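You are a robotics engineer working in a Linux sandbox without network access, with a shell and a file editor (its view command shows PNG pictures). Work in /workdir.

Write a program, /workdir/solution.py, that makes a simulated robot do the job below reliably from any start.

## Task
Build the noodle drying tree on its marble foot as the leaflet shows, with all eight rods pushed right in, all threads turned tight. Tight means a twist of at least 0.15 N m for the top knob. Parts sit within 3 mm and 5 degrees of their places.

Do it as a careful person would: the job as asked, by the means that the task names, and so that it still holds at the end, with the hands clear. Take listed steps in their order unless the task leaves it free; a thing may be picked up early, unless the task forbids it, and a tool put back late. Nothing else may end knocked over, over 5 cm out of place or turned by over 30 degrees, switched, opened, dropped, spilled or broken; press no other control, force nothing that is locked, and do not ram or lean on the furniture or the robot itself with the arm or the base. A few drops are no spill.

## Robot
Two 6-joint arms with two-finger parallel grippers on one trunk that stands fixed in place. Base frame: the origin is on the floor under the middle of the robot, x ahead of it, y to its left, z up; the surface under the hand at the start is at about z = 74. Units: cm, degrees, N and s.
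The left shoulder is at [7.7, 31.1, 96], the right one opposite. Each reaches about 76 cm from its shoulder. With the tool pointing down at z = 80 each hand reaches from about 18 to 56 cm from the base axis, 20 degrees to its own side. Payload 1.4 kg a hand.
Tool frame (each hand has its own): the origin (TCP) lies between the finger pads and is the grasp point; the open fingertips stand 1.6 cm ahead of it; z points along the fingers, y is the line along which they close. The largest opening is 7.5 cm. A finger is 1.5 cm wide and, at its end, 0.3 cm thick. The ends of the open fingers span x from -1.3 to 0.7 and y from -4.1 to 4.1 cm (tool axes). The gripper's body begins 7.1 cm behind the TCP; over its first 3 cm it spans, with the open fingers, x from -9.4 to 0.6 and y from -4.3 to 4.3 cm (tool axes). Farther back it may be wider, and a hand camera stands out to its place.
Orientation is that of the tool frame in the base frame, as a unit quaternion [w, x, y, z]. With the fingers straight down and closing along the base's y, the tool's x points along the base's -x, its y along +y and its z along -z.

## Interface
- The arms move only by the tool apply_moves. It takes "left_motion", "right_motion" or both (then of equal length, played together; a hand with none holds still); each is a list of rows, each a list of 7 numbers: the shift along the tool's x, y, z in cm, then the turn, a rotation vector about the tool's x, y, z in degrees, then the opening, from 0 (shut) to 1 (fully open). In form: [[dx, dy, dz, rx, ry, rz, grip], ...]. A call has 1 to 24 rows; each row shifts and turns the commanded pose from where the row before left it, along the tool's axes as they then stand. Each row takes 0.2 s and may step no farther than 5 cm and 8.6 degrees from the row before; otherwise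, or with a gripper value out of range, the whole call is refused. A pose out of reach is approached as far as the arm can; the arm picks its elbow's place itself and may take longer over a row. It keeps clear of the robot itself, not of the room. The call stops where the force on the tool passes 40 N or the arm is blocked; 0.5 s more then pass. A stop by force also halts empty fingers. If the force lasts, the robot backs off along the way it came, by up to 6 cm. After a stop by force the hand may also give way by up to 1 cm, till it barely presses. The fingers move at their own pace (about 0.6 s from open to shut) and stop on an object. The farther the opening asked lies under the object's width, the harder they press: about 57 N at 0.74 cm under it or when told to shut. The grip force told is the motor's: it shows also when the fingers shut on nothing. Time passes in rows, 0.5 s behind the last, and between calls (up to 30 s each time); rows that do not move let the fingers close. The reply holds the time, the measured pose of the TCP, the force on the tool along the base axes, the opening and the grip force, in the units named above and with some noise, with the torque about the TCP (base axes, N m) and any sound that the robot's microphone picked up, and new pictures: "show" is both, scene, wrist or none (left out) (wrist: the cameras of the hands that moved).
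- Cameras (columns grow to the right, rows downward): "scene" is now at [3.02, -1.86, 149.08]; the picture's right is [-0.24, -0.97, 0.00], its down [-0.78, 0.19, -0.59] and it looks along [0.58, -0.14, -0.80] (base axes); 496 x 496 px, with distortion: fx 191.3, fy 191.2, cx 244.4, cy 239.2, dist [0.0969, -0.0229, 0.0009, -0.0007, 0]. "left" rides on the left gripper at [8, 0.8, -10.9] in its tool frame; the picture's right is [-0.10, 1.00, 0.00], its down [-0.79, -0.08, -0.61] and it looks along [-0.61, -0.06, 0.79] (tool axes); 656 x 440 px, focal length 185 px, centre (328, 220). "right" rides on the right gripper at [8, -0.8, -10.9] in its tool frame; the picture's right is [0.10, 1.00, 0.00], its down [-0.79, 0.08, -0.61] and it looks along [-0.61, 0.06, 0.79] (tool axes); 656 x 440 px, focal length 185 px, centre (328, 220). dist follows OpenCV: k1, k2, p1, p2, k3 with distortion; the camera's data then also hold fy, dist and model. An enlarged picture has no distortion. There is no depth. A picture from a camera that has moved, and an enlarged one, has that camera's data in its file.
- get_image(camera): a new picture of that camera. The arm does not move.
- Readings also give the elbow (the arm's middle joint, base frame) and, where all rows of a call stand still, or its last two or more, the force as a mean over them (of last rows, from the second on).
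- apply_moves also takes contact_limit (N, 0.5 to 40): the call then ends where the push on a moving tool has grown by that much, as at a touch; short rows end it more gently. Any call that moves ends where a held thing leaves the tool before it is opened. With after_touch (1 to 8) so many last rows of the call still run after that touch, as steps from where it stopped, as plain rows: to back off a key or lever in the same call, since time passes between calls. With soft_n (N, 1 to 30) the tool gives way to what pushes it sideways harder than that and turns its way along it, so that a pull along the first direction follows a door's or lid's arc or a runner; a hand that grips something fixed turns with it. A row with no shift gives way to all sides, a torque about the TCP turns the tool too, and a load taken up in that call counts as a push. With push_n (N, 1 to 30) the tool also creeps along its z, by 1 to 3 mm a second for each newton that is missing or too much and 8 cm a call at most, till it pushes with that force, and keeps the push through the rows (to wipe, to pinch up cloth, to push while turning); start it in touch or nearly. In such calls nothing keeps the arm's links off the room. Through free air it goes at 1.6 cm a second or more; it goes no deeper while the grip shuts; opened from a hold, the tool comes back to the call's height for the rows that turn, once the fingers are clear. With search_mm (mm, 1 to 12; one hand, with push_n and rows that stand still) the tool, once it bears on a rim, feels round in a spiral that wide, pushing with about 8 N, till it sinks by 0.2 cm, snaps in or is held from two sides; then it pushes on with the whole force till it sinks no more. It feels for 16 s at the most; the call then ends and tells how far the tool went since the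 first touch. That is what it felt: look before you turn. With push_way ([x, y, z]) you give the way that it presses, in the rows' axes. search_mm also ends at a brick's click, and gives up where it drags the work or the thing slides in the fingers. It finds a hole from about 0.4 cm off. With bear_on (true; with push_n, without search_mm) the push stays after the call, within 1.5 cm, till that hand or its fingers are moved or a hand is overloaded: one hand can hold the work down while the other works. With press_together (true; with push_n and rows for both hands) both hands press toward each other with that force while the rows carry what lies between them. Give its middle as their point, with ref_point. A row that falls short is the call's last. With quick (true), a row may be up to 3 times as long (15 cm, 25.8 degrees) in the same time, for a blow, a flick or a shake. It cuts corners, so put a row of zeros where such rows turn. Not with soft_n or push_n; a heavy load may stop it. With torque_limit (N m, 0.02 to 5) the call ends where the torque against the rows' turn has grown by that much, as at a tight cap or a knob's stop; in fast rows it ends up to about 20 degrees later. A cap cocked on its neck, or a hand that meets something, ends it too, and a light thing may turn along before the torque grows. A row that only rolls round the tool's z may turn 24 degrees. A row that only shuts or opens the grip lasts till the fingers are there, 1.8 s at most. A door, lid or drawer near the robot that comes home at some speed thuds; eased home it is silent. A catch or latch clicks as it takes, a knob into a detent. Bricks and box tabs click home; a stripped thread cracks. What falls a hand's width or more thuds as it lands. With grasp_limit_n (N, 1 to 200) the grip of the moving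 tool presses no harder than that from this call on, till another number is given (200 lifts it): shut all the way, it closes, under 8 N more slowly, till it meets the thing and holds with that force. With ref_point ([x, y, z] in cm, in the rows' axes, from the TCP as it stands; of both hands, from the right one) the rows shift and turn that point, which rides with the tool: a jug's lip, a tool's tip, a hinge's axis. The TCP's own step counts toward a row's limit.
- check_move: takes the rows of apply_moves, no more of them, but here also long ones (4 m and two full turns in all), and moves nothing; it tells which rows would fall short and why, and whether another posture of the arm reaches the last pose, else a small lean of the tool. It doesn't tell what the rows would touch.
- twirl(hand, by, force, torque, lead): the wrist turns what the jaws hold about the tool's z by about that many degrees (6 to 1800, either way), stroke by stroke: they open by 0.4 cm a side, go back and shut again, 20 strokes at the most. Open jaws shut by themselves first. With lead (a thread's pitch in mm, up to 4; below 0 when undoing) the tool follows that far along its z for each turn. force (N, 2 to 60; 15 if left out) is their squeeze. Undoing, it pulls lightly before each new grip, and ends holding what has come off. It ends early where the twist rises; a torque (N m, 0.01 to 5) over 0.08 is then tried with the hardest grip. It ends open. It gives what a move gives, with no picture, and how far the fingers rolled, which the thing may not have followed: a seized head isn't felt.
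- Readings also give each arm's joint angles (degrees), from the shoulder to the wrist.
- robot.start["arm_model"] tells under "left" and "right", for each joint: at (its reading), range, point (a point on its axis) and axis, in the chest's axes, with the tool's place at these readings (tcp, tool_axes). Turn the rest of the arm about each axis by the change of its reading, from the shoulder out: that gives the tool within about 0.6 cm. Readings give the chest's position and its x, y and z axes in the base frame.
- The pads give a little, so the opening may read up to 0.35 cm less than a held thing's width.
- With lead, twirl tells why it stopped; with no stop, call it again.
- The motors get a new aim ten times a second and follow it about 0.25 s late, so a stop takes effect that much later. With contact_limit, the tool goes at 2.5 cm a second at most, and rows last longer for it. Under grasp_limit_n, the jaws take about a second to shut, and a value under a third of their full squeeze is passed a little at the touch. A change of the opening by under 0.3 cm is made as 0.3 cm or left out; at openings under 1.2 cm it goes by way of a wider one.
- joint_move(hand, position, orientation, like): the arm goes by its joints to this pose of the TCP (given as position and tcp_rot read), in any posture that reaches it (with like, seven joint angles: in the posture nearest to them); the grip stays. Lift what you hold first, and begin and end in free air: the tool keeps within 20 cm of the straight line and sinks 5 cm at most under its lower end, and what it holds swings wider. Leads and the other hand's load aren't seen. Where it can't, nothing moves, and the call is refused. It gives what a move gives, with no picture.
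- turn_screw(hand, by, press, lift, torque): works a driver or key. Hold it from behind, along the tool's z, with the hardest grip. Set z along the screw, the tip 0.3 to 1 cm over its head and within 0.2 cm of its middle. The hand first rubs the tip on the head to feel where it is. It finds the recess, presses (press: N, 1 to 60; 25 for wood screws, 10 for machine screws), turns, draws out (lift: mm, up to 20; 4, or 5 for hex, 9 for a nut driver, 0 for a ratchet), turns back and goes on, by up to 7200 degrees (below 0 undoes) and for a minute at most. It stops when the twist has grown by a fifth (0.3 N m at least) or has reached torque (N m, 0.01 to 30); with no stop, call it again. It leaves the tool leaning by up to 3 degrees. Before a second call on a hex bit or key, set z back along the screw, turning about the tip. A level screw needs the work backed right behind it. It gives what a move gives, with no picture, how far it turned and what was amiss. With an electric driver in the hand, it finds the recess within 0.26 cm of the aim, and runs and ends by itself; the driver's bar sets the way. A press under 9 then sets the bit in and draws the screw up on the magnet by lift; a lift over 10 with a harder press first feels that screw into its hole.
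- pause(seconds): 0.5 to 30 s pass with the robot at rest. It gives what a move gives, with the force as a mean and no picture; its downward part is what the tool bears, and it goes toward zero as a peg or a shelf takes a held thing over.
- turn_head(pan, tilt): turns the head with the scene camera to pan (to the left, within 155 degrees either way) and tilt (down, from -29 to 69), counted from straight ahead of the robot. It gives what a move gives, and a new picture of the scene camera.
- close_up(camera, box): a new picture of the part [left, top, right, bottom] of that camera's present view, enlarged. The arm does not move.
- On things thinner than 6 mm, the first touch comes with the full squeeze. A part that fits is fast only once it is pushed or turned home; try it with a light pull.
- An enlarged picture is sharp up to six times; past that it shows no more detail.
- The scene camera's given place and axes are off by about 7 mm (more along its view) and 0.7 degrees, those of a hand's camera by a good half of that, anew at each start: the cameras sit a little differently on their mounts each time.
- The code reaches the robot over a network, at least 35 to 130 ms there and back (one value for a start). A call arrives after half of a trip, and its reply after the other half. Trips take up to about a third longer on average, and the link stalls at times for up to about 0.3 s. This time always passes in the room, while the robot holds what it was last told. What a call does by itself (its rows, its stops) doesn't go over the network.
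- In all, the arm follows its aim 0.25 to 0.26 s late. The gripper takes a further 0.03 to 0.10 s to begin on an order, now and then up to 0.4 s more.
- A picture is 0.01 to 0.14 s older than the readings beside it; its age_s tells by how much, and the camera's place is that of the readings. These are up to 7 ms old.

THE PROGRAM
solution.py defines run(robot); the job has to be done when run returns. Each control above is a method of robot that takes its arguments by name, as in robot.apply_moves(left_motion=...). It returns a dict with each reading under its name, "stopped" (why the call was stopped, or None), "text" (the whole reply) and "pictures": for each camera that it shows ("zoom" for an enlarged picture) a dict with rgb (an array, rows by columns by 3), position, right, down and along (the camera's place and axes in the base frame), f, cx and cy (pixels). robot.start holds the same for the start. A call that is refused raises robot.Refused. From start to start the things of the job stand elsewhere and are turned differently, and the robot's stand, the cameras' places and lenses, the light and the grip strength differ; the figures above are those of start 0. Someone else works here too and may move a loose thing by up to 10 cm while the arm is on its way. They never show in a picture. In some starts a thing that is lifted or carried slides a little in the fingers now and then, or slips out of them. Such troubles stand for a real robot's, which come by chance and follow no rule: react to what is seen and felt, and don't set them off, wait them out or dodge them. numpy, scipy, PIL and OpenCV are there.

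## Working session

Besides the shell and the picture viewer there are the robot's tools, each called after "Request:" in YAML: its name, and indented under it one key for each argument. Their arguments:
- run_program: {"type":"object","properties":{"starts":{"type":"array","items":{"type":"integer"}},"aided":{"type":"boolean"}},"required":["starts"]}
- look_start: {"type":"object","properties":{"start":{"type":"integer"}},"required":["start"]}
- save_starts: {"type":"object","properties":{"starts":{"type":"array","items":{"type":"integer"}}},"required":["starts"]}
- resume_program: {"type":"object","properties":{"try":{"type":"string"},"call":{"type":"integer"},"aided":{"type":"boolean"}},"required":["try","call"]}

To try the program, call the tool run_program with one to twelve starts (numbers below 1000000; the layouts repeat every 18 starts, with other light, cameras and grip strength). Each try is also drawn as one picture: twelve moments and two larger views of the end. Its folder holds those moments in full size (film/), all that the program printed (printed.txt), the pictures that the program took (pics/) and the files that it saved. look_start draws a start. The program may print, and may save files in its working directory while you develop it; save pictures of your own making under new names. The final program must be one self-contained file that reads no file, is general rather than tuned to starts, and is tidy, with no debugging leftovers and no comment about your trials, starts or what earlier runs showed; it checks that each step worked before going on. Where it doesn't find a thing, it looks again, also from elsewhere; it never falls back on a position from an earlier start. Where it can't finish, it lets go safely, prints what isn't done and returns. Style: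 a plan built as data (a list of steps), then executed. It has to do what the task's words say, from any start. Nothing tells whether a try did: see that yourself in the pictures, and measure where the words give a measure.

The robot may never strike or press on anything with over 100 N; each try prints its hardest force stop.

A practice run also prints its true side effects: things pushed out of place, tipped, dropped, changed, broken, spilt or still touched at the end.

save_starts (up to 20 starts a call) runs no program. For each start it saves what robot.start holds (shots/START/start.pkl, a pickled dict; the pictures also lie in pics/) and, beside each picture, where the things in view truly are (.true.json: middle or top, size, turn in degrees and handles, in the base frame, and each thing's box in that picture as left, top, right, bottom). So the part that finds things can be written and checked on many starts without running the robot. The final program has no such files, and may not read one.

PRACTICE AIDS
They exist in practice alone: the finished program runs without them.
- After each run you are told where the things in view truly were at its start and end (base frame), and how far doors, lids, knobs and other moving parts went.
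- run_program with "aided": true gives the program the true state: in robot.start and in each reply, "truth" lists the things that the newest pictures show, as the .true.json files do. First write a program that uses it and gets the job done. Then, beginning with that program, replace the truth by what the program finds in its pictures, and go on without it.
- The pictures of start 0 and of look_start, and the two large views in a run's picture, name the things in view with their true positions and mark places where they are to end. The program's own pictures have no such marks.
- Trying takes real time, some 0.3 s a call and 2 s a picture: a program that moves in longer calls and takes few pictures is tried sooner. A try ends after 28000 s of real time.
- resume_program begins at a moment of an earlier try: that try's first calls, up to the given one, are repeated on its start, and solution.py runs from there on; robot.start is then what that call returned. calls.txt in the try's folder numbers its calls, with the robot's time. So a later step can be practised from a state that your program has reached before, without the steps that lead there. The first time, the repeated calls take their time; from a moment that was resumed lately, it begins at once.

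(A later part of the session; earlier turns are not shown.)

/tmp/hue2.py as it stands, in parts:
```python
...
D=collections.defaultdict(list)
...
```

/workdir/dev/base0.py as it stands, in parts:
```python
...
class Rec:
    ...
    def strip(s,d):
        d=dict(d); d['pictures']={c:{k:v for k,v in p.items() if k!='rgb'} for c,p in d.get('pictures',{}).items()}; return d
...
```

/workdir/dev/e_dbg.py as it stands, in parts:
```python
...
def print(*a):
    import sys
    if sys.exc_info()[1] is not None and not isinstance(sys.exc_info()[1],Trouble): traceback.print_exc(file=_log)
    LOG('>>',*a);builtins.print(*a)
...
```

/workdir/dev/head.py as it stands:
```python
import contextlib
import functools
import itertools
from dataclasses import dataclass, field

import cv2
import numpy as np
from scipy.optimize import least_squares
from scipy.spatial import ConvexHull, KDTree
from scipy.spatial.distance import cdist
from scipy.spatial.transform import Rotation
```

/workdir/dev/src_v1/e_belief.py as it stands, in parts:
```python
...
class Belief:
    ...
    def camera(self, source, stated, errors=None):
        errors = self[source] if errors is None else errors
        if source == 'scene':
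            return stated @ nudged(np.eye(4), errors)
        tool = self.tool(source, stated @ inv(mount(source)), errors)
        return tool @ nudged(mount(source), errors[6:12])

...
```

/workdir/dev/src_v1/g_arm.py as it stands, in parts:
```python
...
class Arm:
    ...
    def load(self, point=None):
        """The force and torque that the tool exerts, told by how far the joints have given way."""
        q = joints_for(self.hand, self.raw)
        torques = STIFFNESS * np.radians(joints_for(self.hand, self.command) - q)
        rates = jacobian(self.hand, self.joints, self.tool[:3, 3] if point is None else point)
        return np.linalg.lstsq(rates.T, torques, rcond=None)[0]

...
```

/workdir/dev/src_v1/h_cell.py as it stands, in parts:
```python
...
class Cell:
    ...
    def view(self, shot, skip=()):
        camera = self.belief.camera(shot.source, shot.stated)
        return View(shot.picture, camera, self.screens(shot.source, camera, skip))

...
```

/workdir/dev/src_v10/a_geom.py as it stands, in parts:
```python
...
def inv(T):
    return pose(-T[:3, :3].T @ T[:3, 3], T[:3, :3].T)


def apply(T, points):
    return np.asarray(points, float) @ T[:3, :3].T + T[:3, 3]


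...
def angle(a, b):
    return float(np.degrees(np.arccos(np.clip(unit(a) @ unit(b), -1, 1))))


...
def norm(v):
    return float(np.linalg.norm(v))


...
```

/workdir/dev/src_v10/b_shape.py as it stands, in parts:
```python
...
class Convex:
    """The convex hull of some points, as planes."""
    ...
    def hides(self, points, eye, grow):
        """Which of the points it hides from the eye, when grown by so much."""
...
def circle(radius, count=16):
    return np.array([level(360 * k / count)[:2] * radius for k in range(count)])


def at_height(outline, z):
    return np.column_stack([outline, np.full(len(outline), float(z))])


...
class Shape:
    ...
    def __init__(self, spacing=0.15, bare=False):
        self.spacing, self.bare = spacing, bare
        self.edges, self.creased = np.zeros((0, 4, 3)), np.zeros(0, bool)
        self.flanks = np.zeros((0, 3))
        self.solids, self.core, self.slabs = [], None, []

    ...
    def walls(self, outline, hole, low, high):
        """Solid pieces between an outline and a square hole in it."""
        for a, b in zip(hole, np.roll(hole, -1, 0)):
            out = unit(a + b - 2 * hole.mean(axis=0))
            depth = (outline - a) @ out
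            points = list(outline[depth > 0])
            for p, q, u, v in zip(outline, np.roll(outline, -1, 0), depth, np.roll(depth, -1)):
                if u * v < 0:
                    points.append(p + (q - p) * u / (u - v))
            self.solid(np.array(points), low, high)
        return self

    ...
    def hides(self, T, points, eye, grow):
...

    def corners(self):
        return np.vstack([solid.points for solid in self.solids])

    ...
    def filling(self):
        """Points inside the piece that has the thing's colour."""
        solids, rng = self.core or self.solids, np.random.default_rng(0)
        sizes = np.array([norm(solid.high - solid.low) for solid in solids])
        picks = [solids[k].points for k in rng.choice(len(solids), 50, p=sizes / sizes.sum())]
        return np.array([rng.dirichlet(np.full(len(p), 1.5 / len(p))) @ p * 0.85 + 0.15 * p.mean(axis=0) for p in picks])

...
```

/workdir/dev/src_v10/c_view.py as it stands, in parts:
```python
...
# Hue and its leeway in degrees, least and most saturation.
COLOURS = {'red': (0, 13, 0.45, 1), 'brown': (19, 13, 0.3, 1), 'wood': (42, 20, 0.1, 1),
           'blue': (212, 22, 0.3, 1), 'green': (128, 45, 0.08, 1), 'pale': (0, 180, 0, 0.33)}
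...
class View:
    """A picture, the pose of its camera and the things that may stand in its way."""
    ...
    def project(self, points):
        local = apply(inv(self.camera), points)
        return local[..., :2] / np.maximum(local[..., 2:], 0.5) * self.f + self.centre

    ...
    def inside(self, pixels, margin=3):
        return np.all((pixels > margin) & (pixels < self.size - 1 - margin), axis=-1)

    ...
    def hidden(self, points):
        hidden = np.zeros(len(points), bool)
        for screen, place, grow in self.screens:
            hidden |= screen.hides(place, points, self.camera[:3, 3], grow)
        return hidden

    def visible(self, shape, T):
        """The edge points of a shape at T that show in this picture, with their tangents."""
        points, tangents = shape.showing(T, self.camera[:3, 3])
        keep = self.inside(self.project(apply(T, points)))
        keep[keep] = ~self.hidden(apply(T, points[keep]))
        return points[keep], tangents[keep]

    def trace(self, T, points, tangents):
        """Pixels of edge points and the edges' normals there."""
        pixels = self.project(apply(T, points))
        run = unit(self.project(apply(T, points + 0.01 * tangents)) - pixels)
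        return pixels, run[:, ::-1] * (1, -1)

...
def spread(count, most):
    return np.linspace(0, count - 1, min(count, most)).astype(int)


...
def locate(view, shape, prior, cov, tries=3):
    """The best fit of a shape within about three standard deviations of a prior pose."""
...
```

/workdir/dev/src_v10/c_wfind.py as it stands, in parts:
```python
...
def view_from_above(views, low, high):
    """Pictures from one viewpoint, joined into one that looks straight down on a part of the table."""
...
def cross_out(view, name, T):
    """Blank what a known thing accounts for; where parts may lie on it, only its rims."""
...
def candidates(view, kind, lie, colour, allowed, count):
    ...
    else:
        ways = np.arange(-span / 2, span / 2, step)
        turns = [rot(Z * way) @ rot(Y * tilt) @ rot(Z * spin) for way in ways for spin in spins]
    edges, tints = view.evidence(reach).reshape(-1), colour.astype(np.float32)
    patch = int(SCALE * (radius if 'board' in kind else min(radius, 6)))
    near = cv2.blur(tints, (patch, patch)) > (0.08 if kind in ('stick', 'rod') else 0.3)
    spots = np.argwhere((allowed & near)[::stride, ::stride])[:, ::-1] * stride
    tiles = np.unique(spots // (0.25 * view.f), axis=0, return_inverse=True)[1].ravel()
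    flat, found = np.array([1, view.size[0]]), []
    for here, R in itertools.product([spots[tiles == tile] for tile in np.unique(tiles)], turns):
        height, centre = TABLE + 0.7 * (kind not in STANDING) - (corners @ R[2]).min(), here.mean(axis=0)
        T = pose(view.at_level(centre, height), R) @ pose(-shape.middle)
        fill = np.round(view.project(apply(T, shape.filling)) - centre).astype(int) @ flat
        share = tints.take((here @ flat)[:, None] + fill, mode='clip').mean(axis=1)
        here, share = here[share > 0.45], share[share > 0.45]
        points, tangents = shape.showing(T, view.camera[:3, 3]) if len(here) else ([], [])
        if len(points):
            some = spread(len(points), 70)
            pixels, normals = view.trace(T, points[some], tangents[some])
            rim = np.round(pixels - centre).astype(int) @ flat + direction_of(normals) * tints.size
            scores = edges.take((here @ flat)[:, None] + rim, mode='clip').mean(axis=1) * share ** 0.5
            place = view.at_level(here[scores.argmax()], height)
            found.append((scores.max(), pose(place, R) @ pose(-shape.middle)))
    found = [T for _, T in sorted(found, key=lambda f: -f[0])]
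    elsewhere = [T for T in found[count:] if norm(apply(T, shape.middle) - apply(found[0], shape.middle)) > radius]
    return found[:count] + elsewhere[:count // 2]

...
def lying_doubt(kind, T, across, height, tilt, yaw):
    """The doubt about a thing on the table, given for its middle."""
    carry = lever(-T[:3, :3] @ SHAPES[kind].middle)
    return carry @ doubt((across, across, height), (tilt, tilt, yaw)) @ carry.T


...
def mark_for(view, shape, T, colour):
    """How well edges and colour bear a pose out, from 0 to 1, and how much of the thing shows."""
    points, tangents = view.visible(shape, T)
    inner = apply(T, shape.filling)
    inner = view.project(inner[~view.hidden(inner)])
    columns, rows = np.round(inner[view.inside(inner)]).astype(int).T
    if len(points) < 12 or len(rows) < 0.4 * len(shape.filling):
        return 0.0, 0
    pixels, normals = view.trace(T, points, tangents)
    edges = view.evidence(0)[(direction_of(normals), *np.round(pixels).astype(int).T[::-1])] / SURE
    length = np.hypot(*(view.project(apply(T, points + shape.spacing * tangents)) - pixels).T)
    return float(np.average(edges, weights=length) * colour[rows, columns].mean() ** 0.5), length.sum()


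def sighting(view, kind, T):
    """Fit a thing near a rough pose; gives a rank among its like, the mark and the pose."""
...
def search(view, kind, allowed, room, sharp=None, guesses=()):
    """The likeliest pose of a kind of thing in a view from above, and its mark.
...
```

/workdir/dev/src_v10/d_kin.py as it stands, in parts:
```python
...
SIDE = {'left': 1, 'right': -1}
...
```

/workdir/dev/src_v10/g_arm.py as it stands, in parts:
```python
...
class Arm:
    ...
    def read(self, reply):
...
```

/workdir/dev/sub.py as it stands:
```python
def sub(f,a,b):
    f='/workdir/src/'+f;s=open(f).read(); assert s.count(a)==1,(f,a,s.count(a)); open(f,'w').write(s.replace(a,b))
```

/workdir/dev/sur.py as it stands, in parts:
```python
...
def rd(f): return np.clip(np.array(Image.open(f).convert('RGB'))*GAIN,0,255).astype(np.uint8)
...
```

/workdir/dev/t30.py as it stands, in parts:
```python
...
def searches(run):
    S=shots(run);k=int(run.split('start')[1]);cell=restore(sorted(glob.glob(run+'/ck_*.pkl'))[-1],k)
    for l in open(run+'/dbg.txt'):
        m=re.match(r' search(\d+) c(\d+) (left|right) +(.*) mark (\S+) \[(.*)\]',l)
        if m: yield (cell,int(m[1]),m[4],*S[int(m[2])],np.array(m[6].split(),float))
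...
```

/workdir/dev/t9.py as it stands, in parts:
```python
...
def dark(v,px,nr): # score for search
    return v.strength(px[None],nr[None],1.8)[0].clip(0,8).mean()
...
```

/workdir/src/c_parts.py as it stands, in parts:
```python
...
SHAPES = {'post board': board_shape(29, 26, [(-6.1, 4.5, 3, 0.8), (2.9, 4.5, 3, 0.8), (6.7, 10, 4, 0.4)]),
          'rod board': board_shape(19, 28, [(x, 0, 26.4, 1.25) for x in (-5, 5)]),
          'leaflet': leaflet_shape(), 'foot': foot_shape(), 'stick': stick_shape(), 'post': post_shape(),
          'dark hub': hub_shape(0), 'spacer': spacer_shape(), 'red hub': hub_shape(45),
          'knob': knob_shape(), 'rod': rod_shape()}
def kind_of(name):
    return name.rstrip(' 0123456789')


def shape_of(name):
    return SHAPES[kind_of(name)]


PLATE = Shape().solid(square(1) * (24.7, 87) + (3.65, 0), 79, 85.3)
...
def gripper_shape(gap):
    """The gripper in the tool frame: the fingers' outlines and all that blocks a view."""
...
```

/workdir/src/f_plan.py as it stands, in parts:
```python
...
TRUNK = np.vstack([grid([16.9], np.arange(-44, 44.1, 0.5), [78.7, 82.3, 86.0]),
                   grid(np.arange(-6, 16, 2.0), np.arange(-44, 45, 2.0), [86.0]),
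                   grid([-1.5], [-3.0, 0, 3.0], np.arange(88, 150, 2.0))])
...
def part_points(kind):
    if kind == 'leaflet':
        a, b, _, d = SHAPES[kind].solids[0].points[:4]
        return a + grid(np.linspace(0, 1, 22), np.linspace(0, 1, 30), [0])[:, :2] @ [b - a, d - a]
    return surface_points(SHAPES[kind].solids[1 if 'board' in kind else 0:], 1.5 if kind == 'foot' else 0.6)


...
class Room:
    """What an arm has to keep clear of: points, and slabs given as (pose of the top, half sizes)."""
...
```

```bash
cd /workdir; python - <<'E'
s=open('/tmp/hue2.py').read().split('import matplotlib')[0]
s+='''
pickle.dump(dict(D),open('/tmp/D.pkl','wb'))
for n in D:
    H=np.vstack([h for _,_,h in D[n]])
    print(n,len(D[n]))
    for lo,hi in((0,.1),(.1,.2),(.2,.3),(.3,.45),(.45,.6),(.6,1.1)):
        m=(H[:,2]>=lo)&(H[:,2]<hi)
        if m.sum()>20: print('  v',lo,hi,m.sum(),'hue',np.percentile(H[m,0],[2,10,50,90,98]).round(),'sat',np.percentile(H[m,1],[2,10,50,90,98]).round(2))
'''
open('/tmp/hue2.py','w').write(s)
E
OMP_NUM_THREADS=1 python /tmp/hue2.py
```

```text
post 111
  v 0.1 0.2 241 hue [ 9. 21. 24. 28. 36.] sat [0.21 0.29 0.8  0.87 0.92]
  v 0.2 0.3 281 hue [11. 18. 24. 26. 32.] sat [0.16 0.23 0.76 0.84 0.87]
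  v 0.3 0.45 1016 hue [18. 21. 25. 27. 29.] sat [0.66 0.7  0.74 0.81 0.84]
  v 0.45 0.6 677 hue [20. 24. 28. 30. 32.] sat [0.62 0.69 0.72 0.78 0.81]
  v 0.6 1.1 3214 hue [25. 27. 33. 39. 42.] sat [0.4  0.49 0.6  0.68 0.71]
spacer 153
  v 0 0.1 414 hue [ 7. 13. 19. 24. 28.] sat [0.67 0.77 0.87 0.96 1.  ]
  v 0.1 0.2 522 hue [15. 19. 24. 29. 44.] sat [0.56 0.69 0.81 0.92 0.97]
  v 0.2 0.3 682 hue [18. 22. 27. 31. 35.] sat [0.6  0.67 0.75 0.81 0.87]
  v 0.3 0.45 1431 hue [18. 21. 26. 31. 33.] sat [0.6  0.67 0.74 0.82 0.85]
  v 0.45 0.6 1309 hue [20. 22. 28. 32. 34.] sat [0.56 0.61 0.7  0.81 0.82]
  v 0.6 1.1 3153 hue [22. 28. 34. 38. 40.] sat [0.4  0.46 0.56 0.66 0.75]
dark hub 129
  v 0 0.1 576 hue [10. 16. 34. 44. 51.] sat [0.48 0.53 0.62 0.8  1.  ]
  v 0.1 0.2 684 hue [11. 15. 22. 29. 35.] sat [0.48 0.58 0.68 0.78 0.82]
  v 0.2 0.3 1013 hue [10. 14. 19. 22. 24.] sat [0.4  0.55 0.66 0.76 0.8 ]
  v 0.3 0.45 1183 hue [10. 15. 19. 23. 27.] sat [0.24 0.44 0.6  0.71 0.78]
  v 0.45 0.6 1495 hue [12. 14. 20. 24. 25.] sat [0.35 0.47 0.58 0.66 0.7 ]
  v 0.6 1.1 1335 hue [14. 16. 23. 28. 32.] sat [0.29 0.41 0.54 0.63 0.68]
red hub 126
  v 0 0.1 134 hue [-5. -1.  1.  6. 10.] sat [0.64 0.79 0.9  1.   1.  ]
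  v 0.1 0.2 165 hue [ 1.  2.  5. 10. 14.] sat [0.72 0.78 0.88 0.96 1.  ]
  v 0.2 0.3 222 hue [ 1.  3.  6.  9. 14.] sat [0.67 0.72 0.83 0.91 0.95]
  v 0.3 0.45 633 hue [ 2.  3.  5.  8. 10.] sat [0.56 0.73 0.82 0.88 0.9 ]
  v 0.45 0.6 955 hue [ 2.  3.  5.  8. 20.] sat [0.58 0.68 0.78 0.85 0.88]
  v 0.6 1.1 4027 hue [ 2.  4.  7. 10. 15.] sat [0.44 0.54 0.69 0.78 0.81]
knob 129
  v 0 0.1 369 hue [13. 15. 21. 27. 37.] sat [0.42 0.57 0.71 0.82 0.85]
  v 0.1 0.2 1803 hue [15. 17. 20. 24. 28.] sat [0.47 0.59 0.71 0.79 0.83]
  v 0.2 0.3 1208 hue [12. 15. 19. 22. 26.] sat [0.44 0.56 0.7  0.79 0.82]
  v 0.3 0.45 1496 hue [11. 14. 18. 22. 24.] sat [0.4  0.54 0.68 0.77 0.8 ]
  v 0.45 0.6 1178 hue [11. 14. 19. 23. 25.] sat [0.23 0.52 0.66 0.73 0.76]
  v 0.6 1.1 358 hue [10. 12. 20. 28. 31.] sat [0.1  0.37 0.6  0.66 0.69]
```

```bash
cd /workdir; grep -n "search.*\(spacer\|knob\)" runs/041_start59/dbg.txt | head -24; cat dev/mont.py; python dev/mont.py /tmp/a.png 3 0 0.75 runs/041_start59/fit_052.jpg $(grep "search.*right.*spacer\|search.*left.*spacer" runs/041_start59/dbg.txt | sed -n 2,6p | awk '{sub("search","",$1); printf "runs/041_start59/fit_%03d.jpg ", $1}')
```

```text
23: search23 c20 scene knob mark 0.71 [ 26.73 -31.1   76.52] tilt 103
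27: search27 c20 scene spacer mark 0.76 [ 20.97 -29.89  76.81] tilt 0
52: search52 c43 right spacer mark 0.61 [ 20.9  -30.25  76.84] tilt 1
62: search59 c59 right spacer mark 0.53 [ 23.72 -24.02  76.78] tilt 0
63: search60 c76 scene spacer mark 0.83 [ 23.7  -23.99  76.76] tilt 0
68: search65 c78 right spacer mark 0.63 [ 23.93 -23.59  76.48] tilt 25
77: search71 c92 right spacer mark 0.21 [ 26.81 -20.05  76.69] tilt 71
78: search72 c109 scene spacer mark 0.79 [ 29.92 -22.63  76.83] tilt 0
82: search76 c111 right spacer mark 0.31 [ 30.02 -21.38  76.64] tilt 27
88: search82 c115 left  spacer mark 0.43 [ 27.14 -25.54  76.51] tilt 89
93: search87 c119 right spacer mark 0.73 [ 30.46 -22.25  77.25] tilt 25
97: search91 c121 right spacer mark 0.29 [ 30.05 -20.96  76.83] tilt 63
102: search96 c123 right spacer mark 0.30 [22.5  -9.66 76.05] tilt 90
105: search99 c125 right spacer mark 0.52 [ 29.49 -33.69  76.54] tilt 91
111: search105 c127 right spacer mark 0.81 [ 29.69 -22.24  77.19] tilt 21
116: search110 c129 right spacer mark 0.31 [ 30.08 -20.98  76.85] tilt 63
123: search117 c131 right spacer mark 0.16 [ 26.23 -18.11  76.99] tilt 71
127: search121 c134 left  spacer mark 0.00 [14.96 18.36 75.75] tilt 0
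132: search126 c137 right spacer mark 0.58 [ 41.95 -34.31  76.53] tilt 91
136: search130 c139 right spacer mark 0.48 [ 43.95 -34.37  76.17] tilt 92
139: search133 c141 right spacer mark 0.38 [ 43.35 -32.98  76.31] tilt 90
142: search136 c143 right spacer mark 0.39 [43.61 -7.78 76.91] tilt 71
145: search139 c145 right spacer mark 0.38 [ 43.11 -34.18  76.83] tilt 28
150: search144 c148 left  spacer mark 0.00 [44.37 13.62 78.96] tilt 0
import sys
from PIL import Image, ImageDraw
def mont(files,out,cols=2,rot=0,scale=1):
    ims=[Image.open(f).convert('RGB').rotate(rot,expand=True) for f in files]
    ims=[i.resize((int(i.width*scale),int(i.height*scale)),Image.LANCZOS) for i in ims]
    w=max(i.width for i in ims);h=max(i.height for i in ims)
    M=Image.new('RGB',(w*cols,h*((len(ims)+cols-1)//cols)))
    for k,i in enumerate(ims):
        ImageDraw.Draw(i).text((3,3),files[k].split('/')[-1],fill=(255,0,255))
        M.paste(i,(w*(k%cols),h*(k//cols)))
    M.save(out)
if __name__=='__main__':
    a=sys.argv
    mont(a[5:],a[1],int(a[2]),int(a[3]),float(a[4]))
```

View /tmp/a.png

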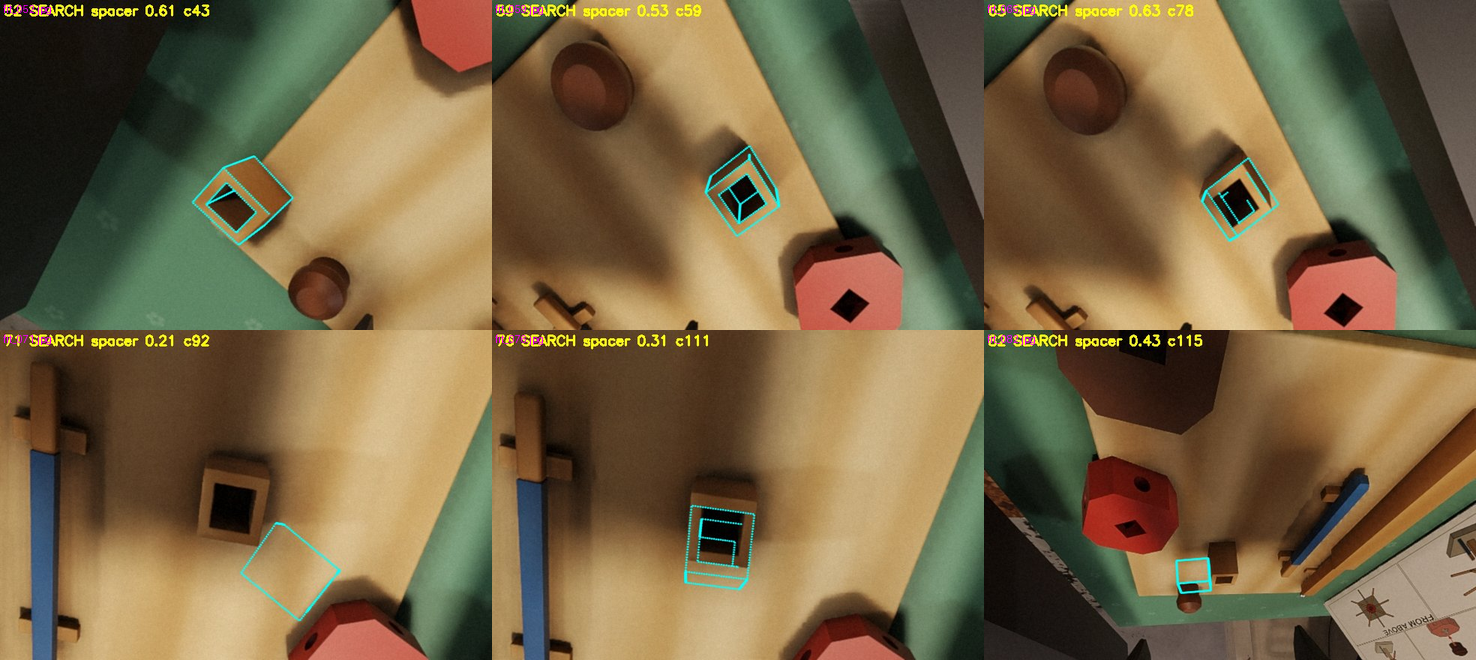

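```bash
cd /workdir; cat dev/sur.py; cat /tmp/m1.txt | tail; cat dev/mk.sh; cat src/e_belief.py | head -80
```

```text
"""offline: the survey of a run, with the present src"""
import sys,os,glob,pickle,json
import numpy as np
from PIL import Image
src=open('/workdir/dev/head.py').read()+''.join(open(f).read() for f in sorted(glob.glob('/workdir/src/*.py')))
exec(compile(src,'sol','exec'))
np.set_printoptions(precision=2,suppress=True,linewidth=200)
GAIN=np.ones(3)
def rd(f): return np.clip(np.array(Image.open(f).convert('RGB'))*GAIN,0,255).astype(np.uint8)
def load_survey(run_dir):
    log=pickle.load(open(run_dir+'/log.pkl','rb'));start=log[0][2]
    for c,p in start['pictures'].items(): p['rgb']=rd(f'{run_dir}/pics/000_{c}.png')
    class R: pass
    R.start=start;cell=Cell(R);views=[]
    files=sorted(glob.glob(run_dir+'/pics/*_zoom.png'),key=lambda f:int(os.path.basename(f).split('_')[0]))
    for n,k,d in log[1:]:
        if n=='close_up' and k['camera']=='scene':
            views.append(View(dict(d['pictures']['zoom'],rgb=rd(files.pop(0))),cell.belief['scene camera'],'scene camera',cell.gains['scene camera']))
        elif views: break
        elif 'left_position' in d:
            for a in cell.arms.values(): a.read(d)
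    return cell,views
def do_survey(run_dir,verbose=True):
    global scene_from_above
    cell,views=load_survey(run_dir);cell.plans=[]
    def sfa(c): c.plans.append(view_from_above(views,*REACHED));return c.plans[-1]
    scene_from_above=sfa
    k=int(run_dir.split('start')[-1])%18
    truth={t['name']:t for t in json.load(open(f'/workdir/shots/{k}/pics/000_scene.true.json'))['things']}
    survey(cell);return cell,truth
if __name__=='__main__':
    for d in sys.argv[1:]:
        marks={}
        Cell.note_search=lambda s,p,sh,n,m,T:marks.__setitem__(n,m)
        cell,truth=do_survey(d)
        print(d,'furn',len(cell.furniture)-len(TRUNK),'rods',sum(map(cell.knows,RODS)),*(f"{n}:{marks.get(n,0):.2f}"+(str(np.round(apply(cell.belief[n],shape_of(n).middle)[:2]).astype(int)).replace(' ',',').replace(',,',',') if cell.knows(n) else '-') for n in STANDING+PARTS))
        cv2.imwrite('/tmp/plan.png',cell.plans[0].rgb[...,::-1])
#!/bin/bash
# usage: mk.sh main.py  -> solution.py = head + src + main
cd /workdir
( cat dev/head.py; for f in src/*.py; do echo; echo; cat $f; done; echo; cat "$@" ) > solution.py
python3 -m py_compile solution.py
# ---------------------------------------------------------------- what is known, and how well

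LINK_MASSES = [(1, (0, 0, 13), 1.3), (2, (12, 0, 4), 1.0), (3, (4, 0, 2), 0.45),
               (4, (2, 0, 0), 0.4), (5, (8, 0, -1), 0.8)]
# An arm's errors: six joint offsets, the sag of four joints, a shift of the tool that the joints share,
# and a nudge that holds only nearby.
ZEROS, SAG, SHIFT, LASTING, LOCAL = slice(0, 6), slice(6, 10), slice(10, 13), slice(0, 13), slice(13, 19)
ARM_DOUBT = np.r_[0.7, 0.6, 0.7, 3.0, 2.2, 3.0, 0.03, 0.1, 0.15, 0.4, [0.17] * 3, [0.06] * 3, [0.16] * 3]
USUAL_SAG = np.array([0.03, 0.11, 0.35, 0.65])
WORK_SPOT = np.array([34.0, 0, -11])    # from the shoulder; there the errors of place about cancel


def mount(hand):
    """Where a hand's camera is meant to sit in the tool frame."""
    side = SIDE[hand]
    return frame((8, 0.8 * side, -10.9), (-0.6085, -0.0596 * side, 0.791), (-0.0975 * side, 0.995, 0))


def gravity_torques(hand, q):
    frames = np.array(links(hand, q)[:6])
    axes = np.einsum('kij,kj->ki', frames[:, :3, :3], joint_axes(hand))
    torques = np.zeros(6)
    for link, centre, mass in LINK_MASSES:
        levers = apply(frames[link], centre) - frames[:link + 1, :3, 3]
        torques[:link + 1] += (np.cross(levers, -0.0981 * mass * Z) * axes[:link + 1]).sum(axis=1)
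    return torques


def lever(arm):
    """Turns a nudge about one point into the same nudge about a point that far away."""
    matrix = np.eye(6)
    matrix[:3, 3:] = np.radians(np.cross(np.eye(3), arm).T)
    return matrix


def joint_rates(hand, q, point):
    """The nudge of the tool about a point for a degree of each joint."""
    return jacobian(hand, q, point) * np.repeat([np.radians(100), 1], 3)[:, None]


def error_terms(hand, q):
    """Degrees by which each joint is off its reading for a unit of each lasting error."""
    rates = joint_rates(hand, q, links(hand, q)[-1][:3, 3])
    shifts = np.linalg.solve(rates.T @ rates + 1e-5 * np.eye(6), rates[:3].T)
    return np.hstack([np.eye(6), np.diag(gravity_torques(hand, q))[:, 1:5], shifts])


def usual_errors(hand):
    """Mean and covariance of an arm's errors before anything has been seen."""
    spot_at, mix = arm_base(hand) + WORK_SPOT, np.eye(len(ARM_DOUBT))
    q = joints_for(hand, aimed(spot_at))
    mix[SHIFT, :SAG.stop] = -joint_rates(hand, q, spot_at)[:3] @ error_terms(hand, q)[:, :SAG.stop]
    return mix[:, SAG] @ USUAL_SAG, mix @ np.diag(ARM_DOUBT ** 2) @ mix.T


class Belief:
    """A Kalman filter over the arms' errors and the poses of cameras and things.

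    Each pose is kept relative to a parent: the room, the head, a hand or another thing.
    """

    def __init__(self):
        self.values, self.slots, self.parents, self.cov = {}, {}, {}, np.zeros((0, 0))
        self.motors, self.terms, self.head = {}, {}, np.eye(4)
        for hand in SIDE:
            self.put(hand, *usual_errors(hand))
            self.put(hand + ' camera', mount(hand), doubt(0.35, 0.3), hand)
        self.put('scene camera', np.eye(4), doubt((0.5, 0.5, 0.9), 0.5), 'head')

    def __getitem__(self, name):
        """The pose of something in the room."""
        if name is None or name == 'head':
            return self.head if name else np.eye(4)
        if name in SIDE:
            return nudged(links(name, self.joints(name))[-1], self.values[name][LOCAL])
        return self[self.parents[name]] @ self.values[name]

    def joint_errors(self, hand, motors):
        return error_terms(hand, motors) @ self.values[hand][LASTING]
```

```bash
cd /workdir; cat > dev/cases.py <<'E'
"""collect hand-camera searches as cases: true pose = accepted search result or the pose known next"""
exec(open('/workdir/dev/sur.py').read().split("if __name__")[0])
import re
S=pickle.load(open('/workdir/dev/searches.pkl','rb'));out=[]
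for o in S:
    if o['shot'] is None: continue
    m=re.search(r'\[(.*)\] tilt (\d+)',o['line'])
    if not m: continue
    mid=np.array(m[1].split(),float);T=None
    if o['mark']>=.55:
        L=open(o['run']+'/dbg.txt').read().split('\n');k=[i for i,l in enumerate(L) if l.strip()==o['line']][0]
        shots=pickle.load(open(o['run']+'/shots.pkl','rb'))
        for s in shots:
            if s['call'] and s['call']>o['call'] and o['name'] in s['poses']:
                T=s['poses'][o['name']];break
        if T is not None and norm(apply(T,shape_of(o['name']).middle)-mid)>.8: T=None
    out.append(dict(o,mid=mid,tilt=int(m[2]),T=T))
pickle.dump(out,open('/workdir/dev/cases.pkl','wb'))
import collections
print(collections.Counter((kind_of(o['name']),o['T'] is not None) for o in out))
E
OMP_NUM_THREADS=1 python dev/cases.py
```

```text
Counter({('spacer', False): 66, ('spacer', True): 65, ('red hub', True): 54, ('dark hub', True): 49, ('knob', True): 45, ('stick', True): 41, ('post', True): 41, ('rod', False): 6, ('rod', True): 4, ('foot', True): 2})
```

```bash
cd /workdir; cat > dev/hs.py <<'E'
"""offline: hand-camera searches again. usage: hs.py true|full|rival KINDS"""
exec(open('/workdir/dev/sur.py').read().split("if __name__")[0])
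C=pickle.load(open('/workdir/dev/cases.pkl','rb'))
def setup(o,skip):
    s=o['shot'];v=View(dict(o['pic'],rgb=rd(o['file'])),s['camera'],o['cam'],o['gains'])
    P={n:T for n,T in s['poses'].items() if n not in SIDE and n not in skip}
    v.screens=[(shape_of(n),T,-.3 if 'board' in n else .08) for n,T in P.items()]+[(gripper_shape(round(s['gaps'][h],1)),s['poses'][h],.12 if h in o['cam'] else .4) for h in SIDE]+[(PLATE,np.eye(4),.2)]
    room=Room(np.vstack([TRUNK]+[apply(T,part_points(kind_of(n))) for n,T in P.items()]),[(T@top,h) for n,T in P.items() for top,h in shape_of(n).slabs])
    return v,P,room
def full(o,kind,mid,skip,guesses=(),radius=5):
    v,P,room=setup(o,skip);plan=view_from_above([v],mid[:2]-radius-4,mid[:2]+radius+4);plan.screens=v.screens
    for n,T in P.items(): cross_out(plan,n,T)
    return search(plan,kind,np.ones(plan.rgb.shape[:2],bool),room,v,guesses),v
def draw(v,kind,T,text,f):
    im=v.rgb.copy()
    if T is not None:
        for u in v.project(apply(T,v.visible(SHAPES[kind],T)[0])): cv2.circle(im,tuple(np.round(u*16).astype(int).tolist()),10,(0,255,255),-1,cv2.LINE_AA,4)
    cv2.putText(im,text,(5,40),0,.7,(255,255,0),2);cv2.imwrite(f,im[...,::-1])
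if __name__=='__main__':
    mode=sys.argv[1]
    for kind in sys.argv[2].replace('_',' ').split(','):
        R=[]
        for i,o in enumerate(C):
            if kind_of(o['name'])!=kind or o['T'] is None: continue
            mid=apply(o['T'],SHAPES[kind].middle);k=kind
            if mode=='true':
                v,P,room=setup(o,[o['name']]);_,m,T=sighting(v,kind,locate(v,SHAPES[kind],o['T'],lying_doubt(kind,o['T'],.5,.2,1,3)).pose)
            elif mode=='full': (m,T),v=full(o,kind,mid,[o['name']])
            else:
                k=sys.argv[3].replace('_',' ');(m,T),v=full(o,k,mid,[o['name']])
            R.append((round(m,2),i,None if T is None else round(norm(apply(T,SHAPES[k].middle)-mid),1),None if T is None else round(angle(T[:3,2],o['T'][:3,2]))));draw(v,k,T,f'{i} {o["run"][14:]} {m:.2f}',f'/tmp/hs/{mode}_{i}.jpg')
        R.sort(key=lambda r:r[0],reverse=mode=='rival');print(mode,kind,len(R),'median',np.median([r[0] for r in R]),*(f'{m:.2f}#{i}({d},{a})' for m,i,d,a in R[:10]),'| off:',*(f'{m:.2f}#{i}({d},{a})' for m,i,d,a in R[10:] if mode!='rival' and (d is None or d>.6 or a>8)),flush=True)
E
mkdir -p /tmp/hs; time OMP_NUM_THREADS=1 python dev/hs.py true spacer,knob,dark_hub,red_hub,post,stick
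```

```text
true spacer 65 median 0.82 0.57#330(0.3,1) 0.58#365(0.8,0) 0.60#316(0.2,0) 0.64#157(0.1,0) 0.65#239(0.1,0) 0.66#30(0.2,0) 0.66#350(0.0,0) 0.67#70(0.1,0) 0.67#121(0.1,0) 0.67#190(0.1,0) | off: 0.71#290(1.0,0)
true knob 45 median 0.81 0.62#49(0.1,0) 0.62#266(0.1,0) 0.64#235(0.1,0) 0.65#19(0.1,0) 0.65#166(0.1,0) 0.70#38(0.2,0) 0.70#93(0.1,0) 0.70#131(0.1,0) 0.73#174(0.2,0) 0.74#25(0.1,0) | off:
true dark hub 49 median 0.91 0.80#238(0.2,0) 0.82#91(0.1,0) 0.82#111(0.3,0) 0.82#116(0.1,0) 0.83#119(0.1,0) 0.85#69(0.3,0) 0.85#75(0.0,0) 0.85#189(0.2,0) 0.86#96(0.1,0) 0.86#204(0.1,0) | off:
true red hub 54 median 0.925 0.79#11(0.0,0) 0.81#136(0.0,0) 0.86#4(0.2,0) 0.87#345(0.1,0) 0.89#107(0.1,0) 0.89#165(0.1,0) 0.90#31(0.1,0) 0.90#47(0.1,0) 0.90#114(0.1,0) 0.90#130(0.0,0) | off:
true post 41 median 0.83 0.58#110(0.0,0) 0.63#118(0.4,0) 0.74#314(0.0,0) 0.78#1(0.1,0) 0.78#90(0.1,0) 0.78#145(0.0,0) 0.79#28(0.1,0) 0.79#53(0.0,0) 0.79#203(0.0,0) 0.81#15(0.0,0) | off:
true stick 41 median 0.81 0.73#101(0.2,0) 0.74#46(0.5,0) 0.76#109(0.4,0) 0.76#296(0.1,0) 0.78#202(0.3,0) 0.78#254(0.1,0) 0.79#20(0.3,0) 0.79#94(0.1,0) 0.79#144(0.1,0) 0.79#267(0.1,0) | off:
real	1m33.547s
user	1m30.852s
sys	0m1.207s
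```

```bash
cd /workdir; python dev/mont.py /tmp/a.png 4 0 0.62 /tmp/hs/true_{330,316,157,239,49,266,235,19,166,38,110,118}.jpg
```

```text
(no output)
```

View /tmp/a.png

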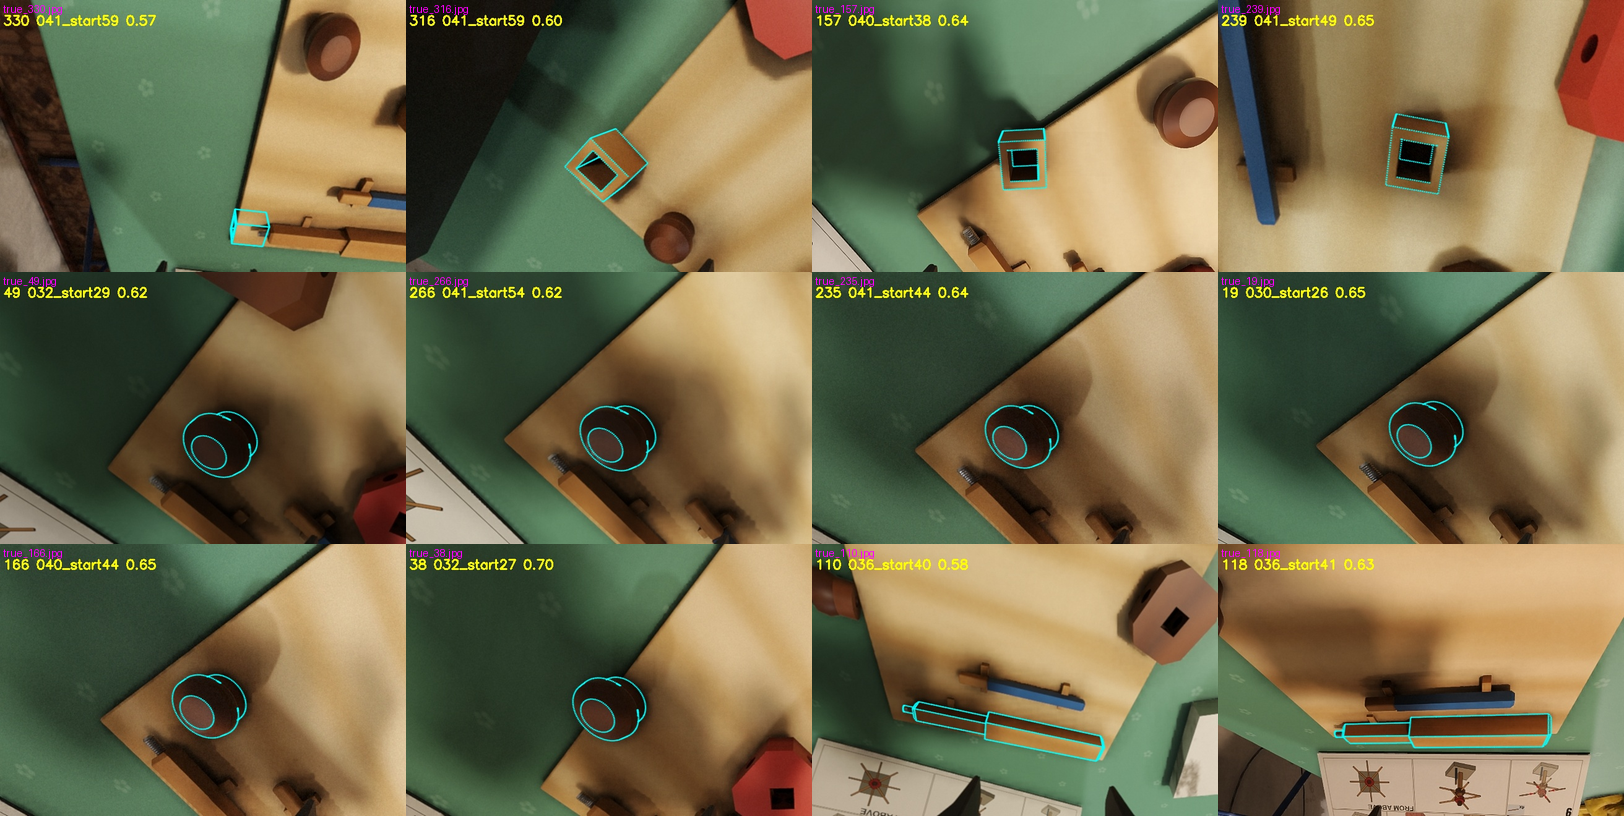

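```bash
cd /workdir; python - <<'E'
exec(open('/workdir/dev/sub.py').read())
sub('b_shape.py',"self.solids, self.core, self.slabs = [], None, []","self.solids, self.core, self.slabs, self.bore = [], None, [], None")
sub('b_shape.py','''        """Solid pieces between an outline and a square hole in it."""
''','''        """Solid pieces between an outline and a square hole in it."""
        self.bore = Convex(np.vstack([at_height(hole, low), at_height(hole, high)]))
''')
sub('b_shape.py','''    def corners(self):''','''    def lit(self, T, points, eye):
        """Which of the shape's own points are not seen through its bore, where it is too dark."""
        return ~self.bore.hides(points, apply(inv(T), eye), -0.02) if self.bore else np.ones(len(points), bool)

    def corners(self):''')
sub('c_wfind.py','''    points, tangents = view.visible(shape, T)
    inner = apply(T, shape.filling)
    inner = view.project(inner[~view.hidden(inner)])
    columns, rows = np.round(inner[view.inside(inner)]).astype(int).T
    if len(points) < 12 or len(rows) < 0.4 * len(shape.filling):
        return 0.0, 0
    pixels, normals = view.trace(T, points, tangents)
''','''    (points, tangents), eye = view.visible(shape, T), view.camera[:3, 3]
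    lit, inner = shape.lit(T, points, eye), apply(T, shape.filling[shape.lit(T, shape.filling, eye)])
    showing = view.inside(view.project(inner)) & ~view.hidden(inner)
    if lit.sum() < 12 or showing.mean() < 0.4:
        return 0.0, 0
    points, tangents, (columns, rows) = points[lit], tangents[lit], np.round(view.project(inner[showing])).astype(int).T
    pixels, normals = view.trace(T, points, tangents)
''')
sub('c_wfind.py','''        fill = np.round(view.project(apply(T, shape.filling)) - centre).astype(int) @ flat
''','''        inner = apply(T, shape.filling[shape.lit(T, shape.filling, eye)])
        fill = np.round(view.project(inner) - centre).astype(int) @ flat
''')
sub('c_wfind.py','''        points, tangents = shape.showing(T, view.camera[:3, 3]) if len(here) else ([], [])
        if len(points):
            some = spread(len(points), 70)
''','''        if len(here):
            points, tangents = shape.showing(T, eye)
            lit = np.flatnonzero(shape.lit(T, points, eye))
            some = lit[spread(len(lit), 70)]
''')
sub('c_wfind.py',"flat, found = np.array([1, view.size[0]]), []","flat, eye, found = np.array([1, view.size[0]]), view.camera[:3, 3], []")
sub('c_view.py',"'wood': (42, 20, 0.1, 1)","'wood': (39, 23, 0.1, 1)")
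E
time OMP_NUM_THREADS=1 python dev/hs.py true spacer,post,dark_hub; time OMP_NUM_THREADS=1 python dev/hs.py rival knob spacer;  cat /tmp/m1.txt
```

```text
true spacer 65 median 0.91 0.58#330(0.3,1) 0.60#352(0.4,1) 0.60#365(0.8,0) 0.62#322(0.4,0) 0.66#350(0.0,0) 0.68#354(0.2,0) 0.71#326(0.1,0) 0.72#290(1.0,0) 0.74#284(0.0,1) 0.80#190(0.1,0) | off:
true post 41 median 0.86 0.77#110(0.0,0) 0.78#1(0.1,0) 0.79#53(0.0,0) 0.79#203(0.0,0) 0.81#90(0.1,0) 0.81#145(0.0,0) 0.81#182(0.1,0) 0.82#34(0.0,0) 0.82#74(0.0,0) 0.82#80(0.0,0) | off:
true dark hub 49 median 0.92 0.83#111(0.3,0) 0.83#116(0.1,0) 0.83#119(0.1,0) 0.83#238(0.2,0) 0.84#91(0.1,0) 0.87#69(0.3,0) 0.87#75(0.0,0) 0.87#96(0.1,0) 0.87#183(0.3,0) 0.87#189(0.2,0) | off:
rival knob 45 median 0.37 0.72#57(0.2,5) 0.58#186(0.4,168) 0.52#303(3.7,89) 0.48#312(0.4,12) 0.47#108(4.3,92) 0.43#159(3.3,92) 0.42#252(0.2,72) 0.42#272(0.2,7) 0.42#346(3.0,70) 0.41#149(0.6,76) | off:
  rod 112 L0 s n7 at [41.   0.5 74.5] tilt 90 hd 34 foot [49. -7.] moves 0 the rod 3 lies where it cannot be taken [] 10s
rod ok 28 of 29 moved 5 of 5 relays 13 cpu 375
real	0m50.979s
user	0m49.222s
sys	0m1.018s

real	2m3.800s
user	2m1.807s
sys	0m0.384s
```

```bash
cd /workdir; python dev/mont.py /tmp/a.png 4 0 0.62 /tmp/hs/true_{352,365,322,350,354,326,290,284}.jpg /tmp/hs/rival_{57,186,303,312}.jpg
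```

```text
(no output)
```

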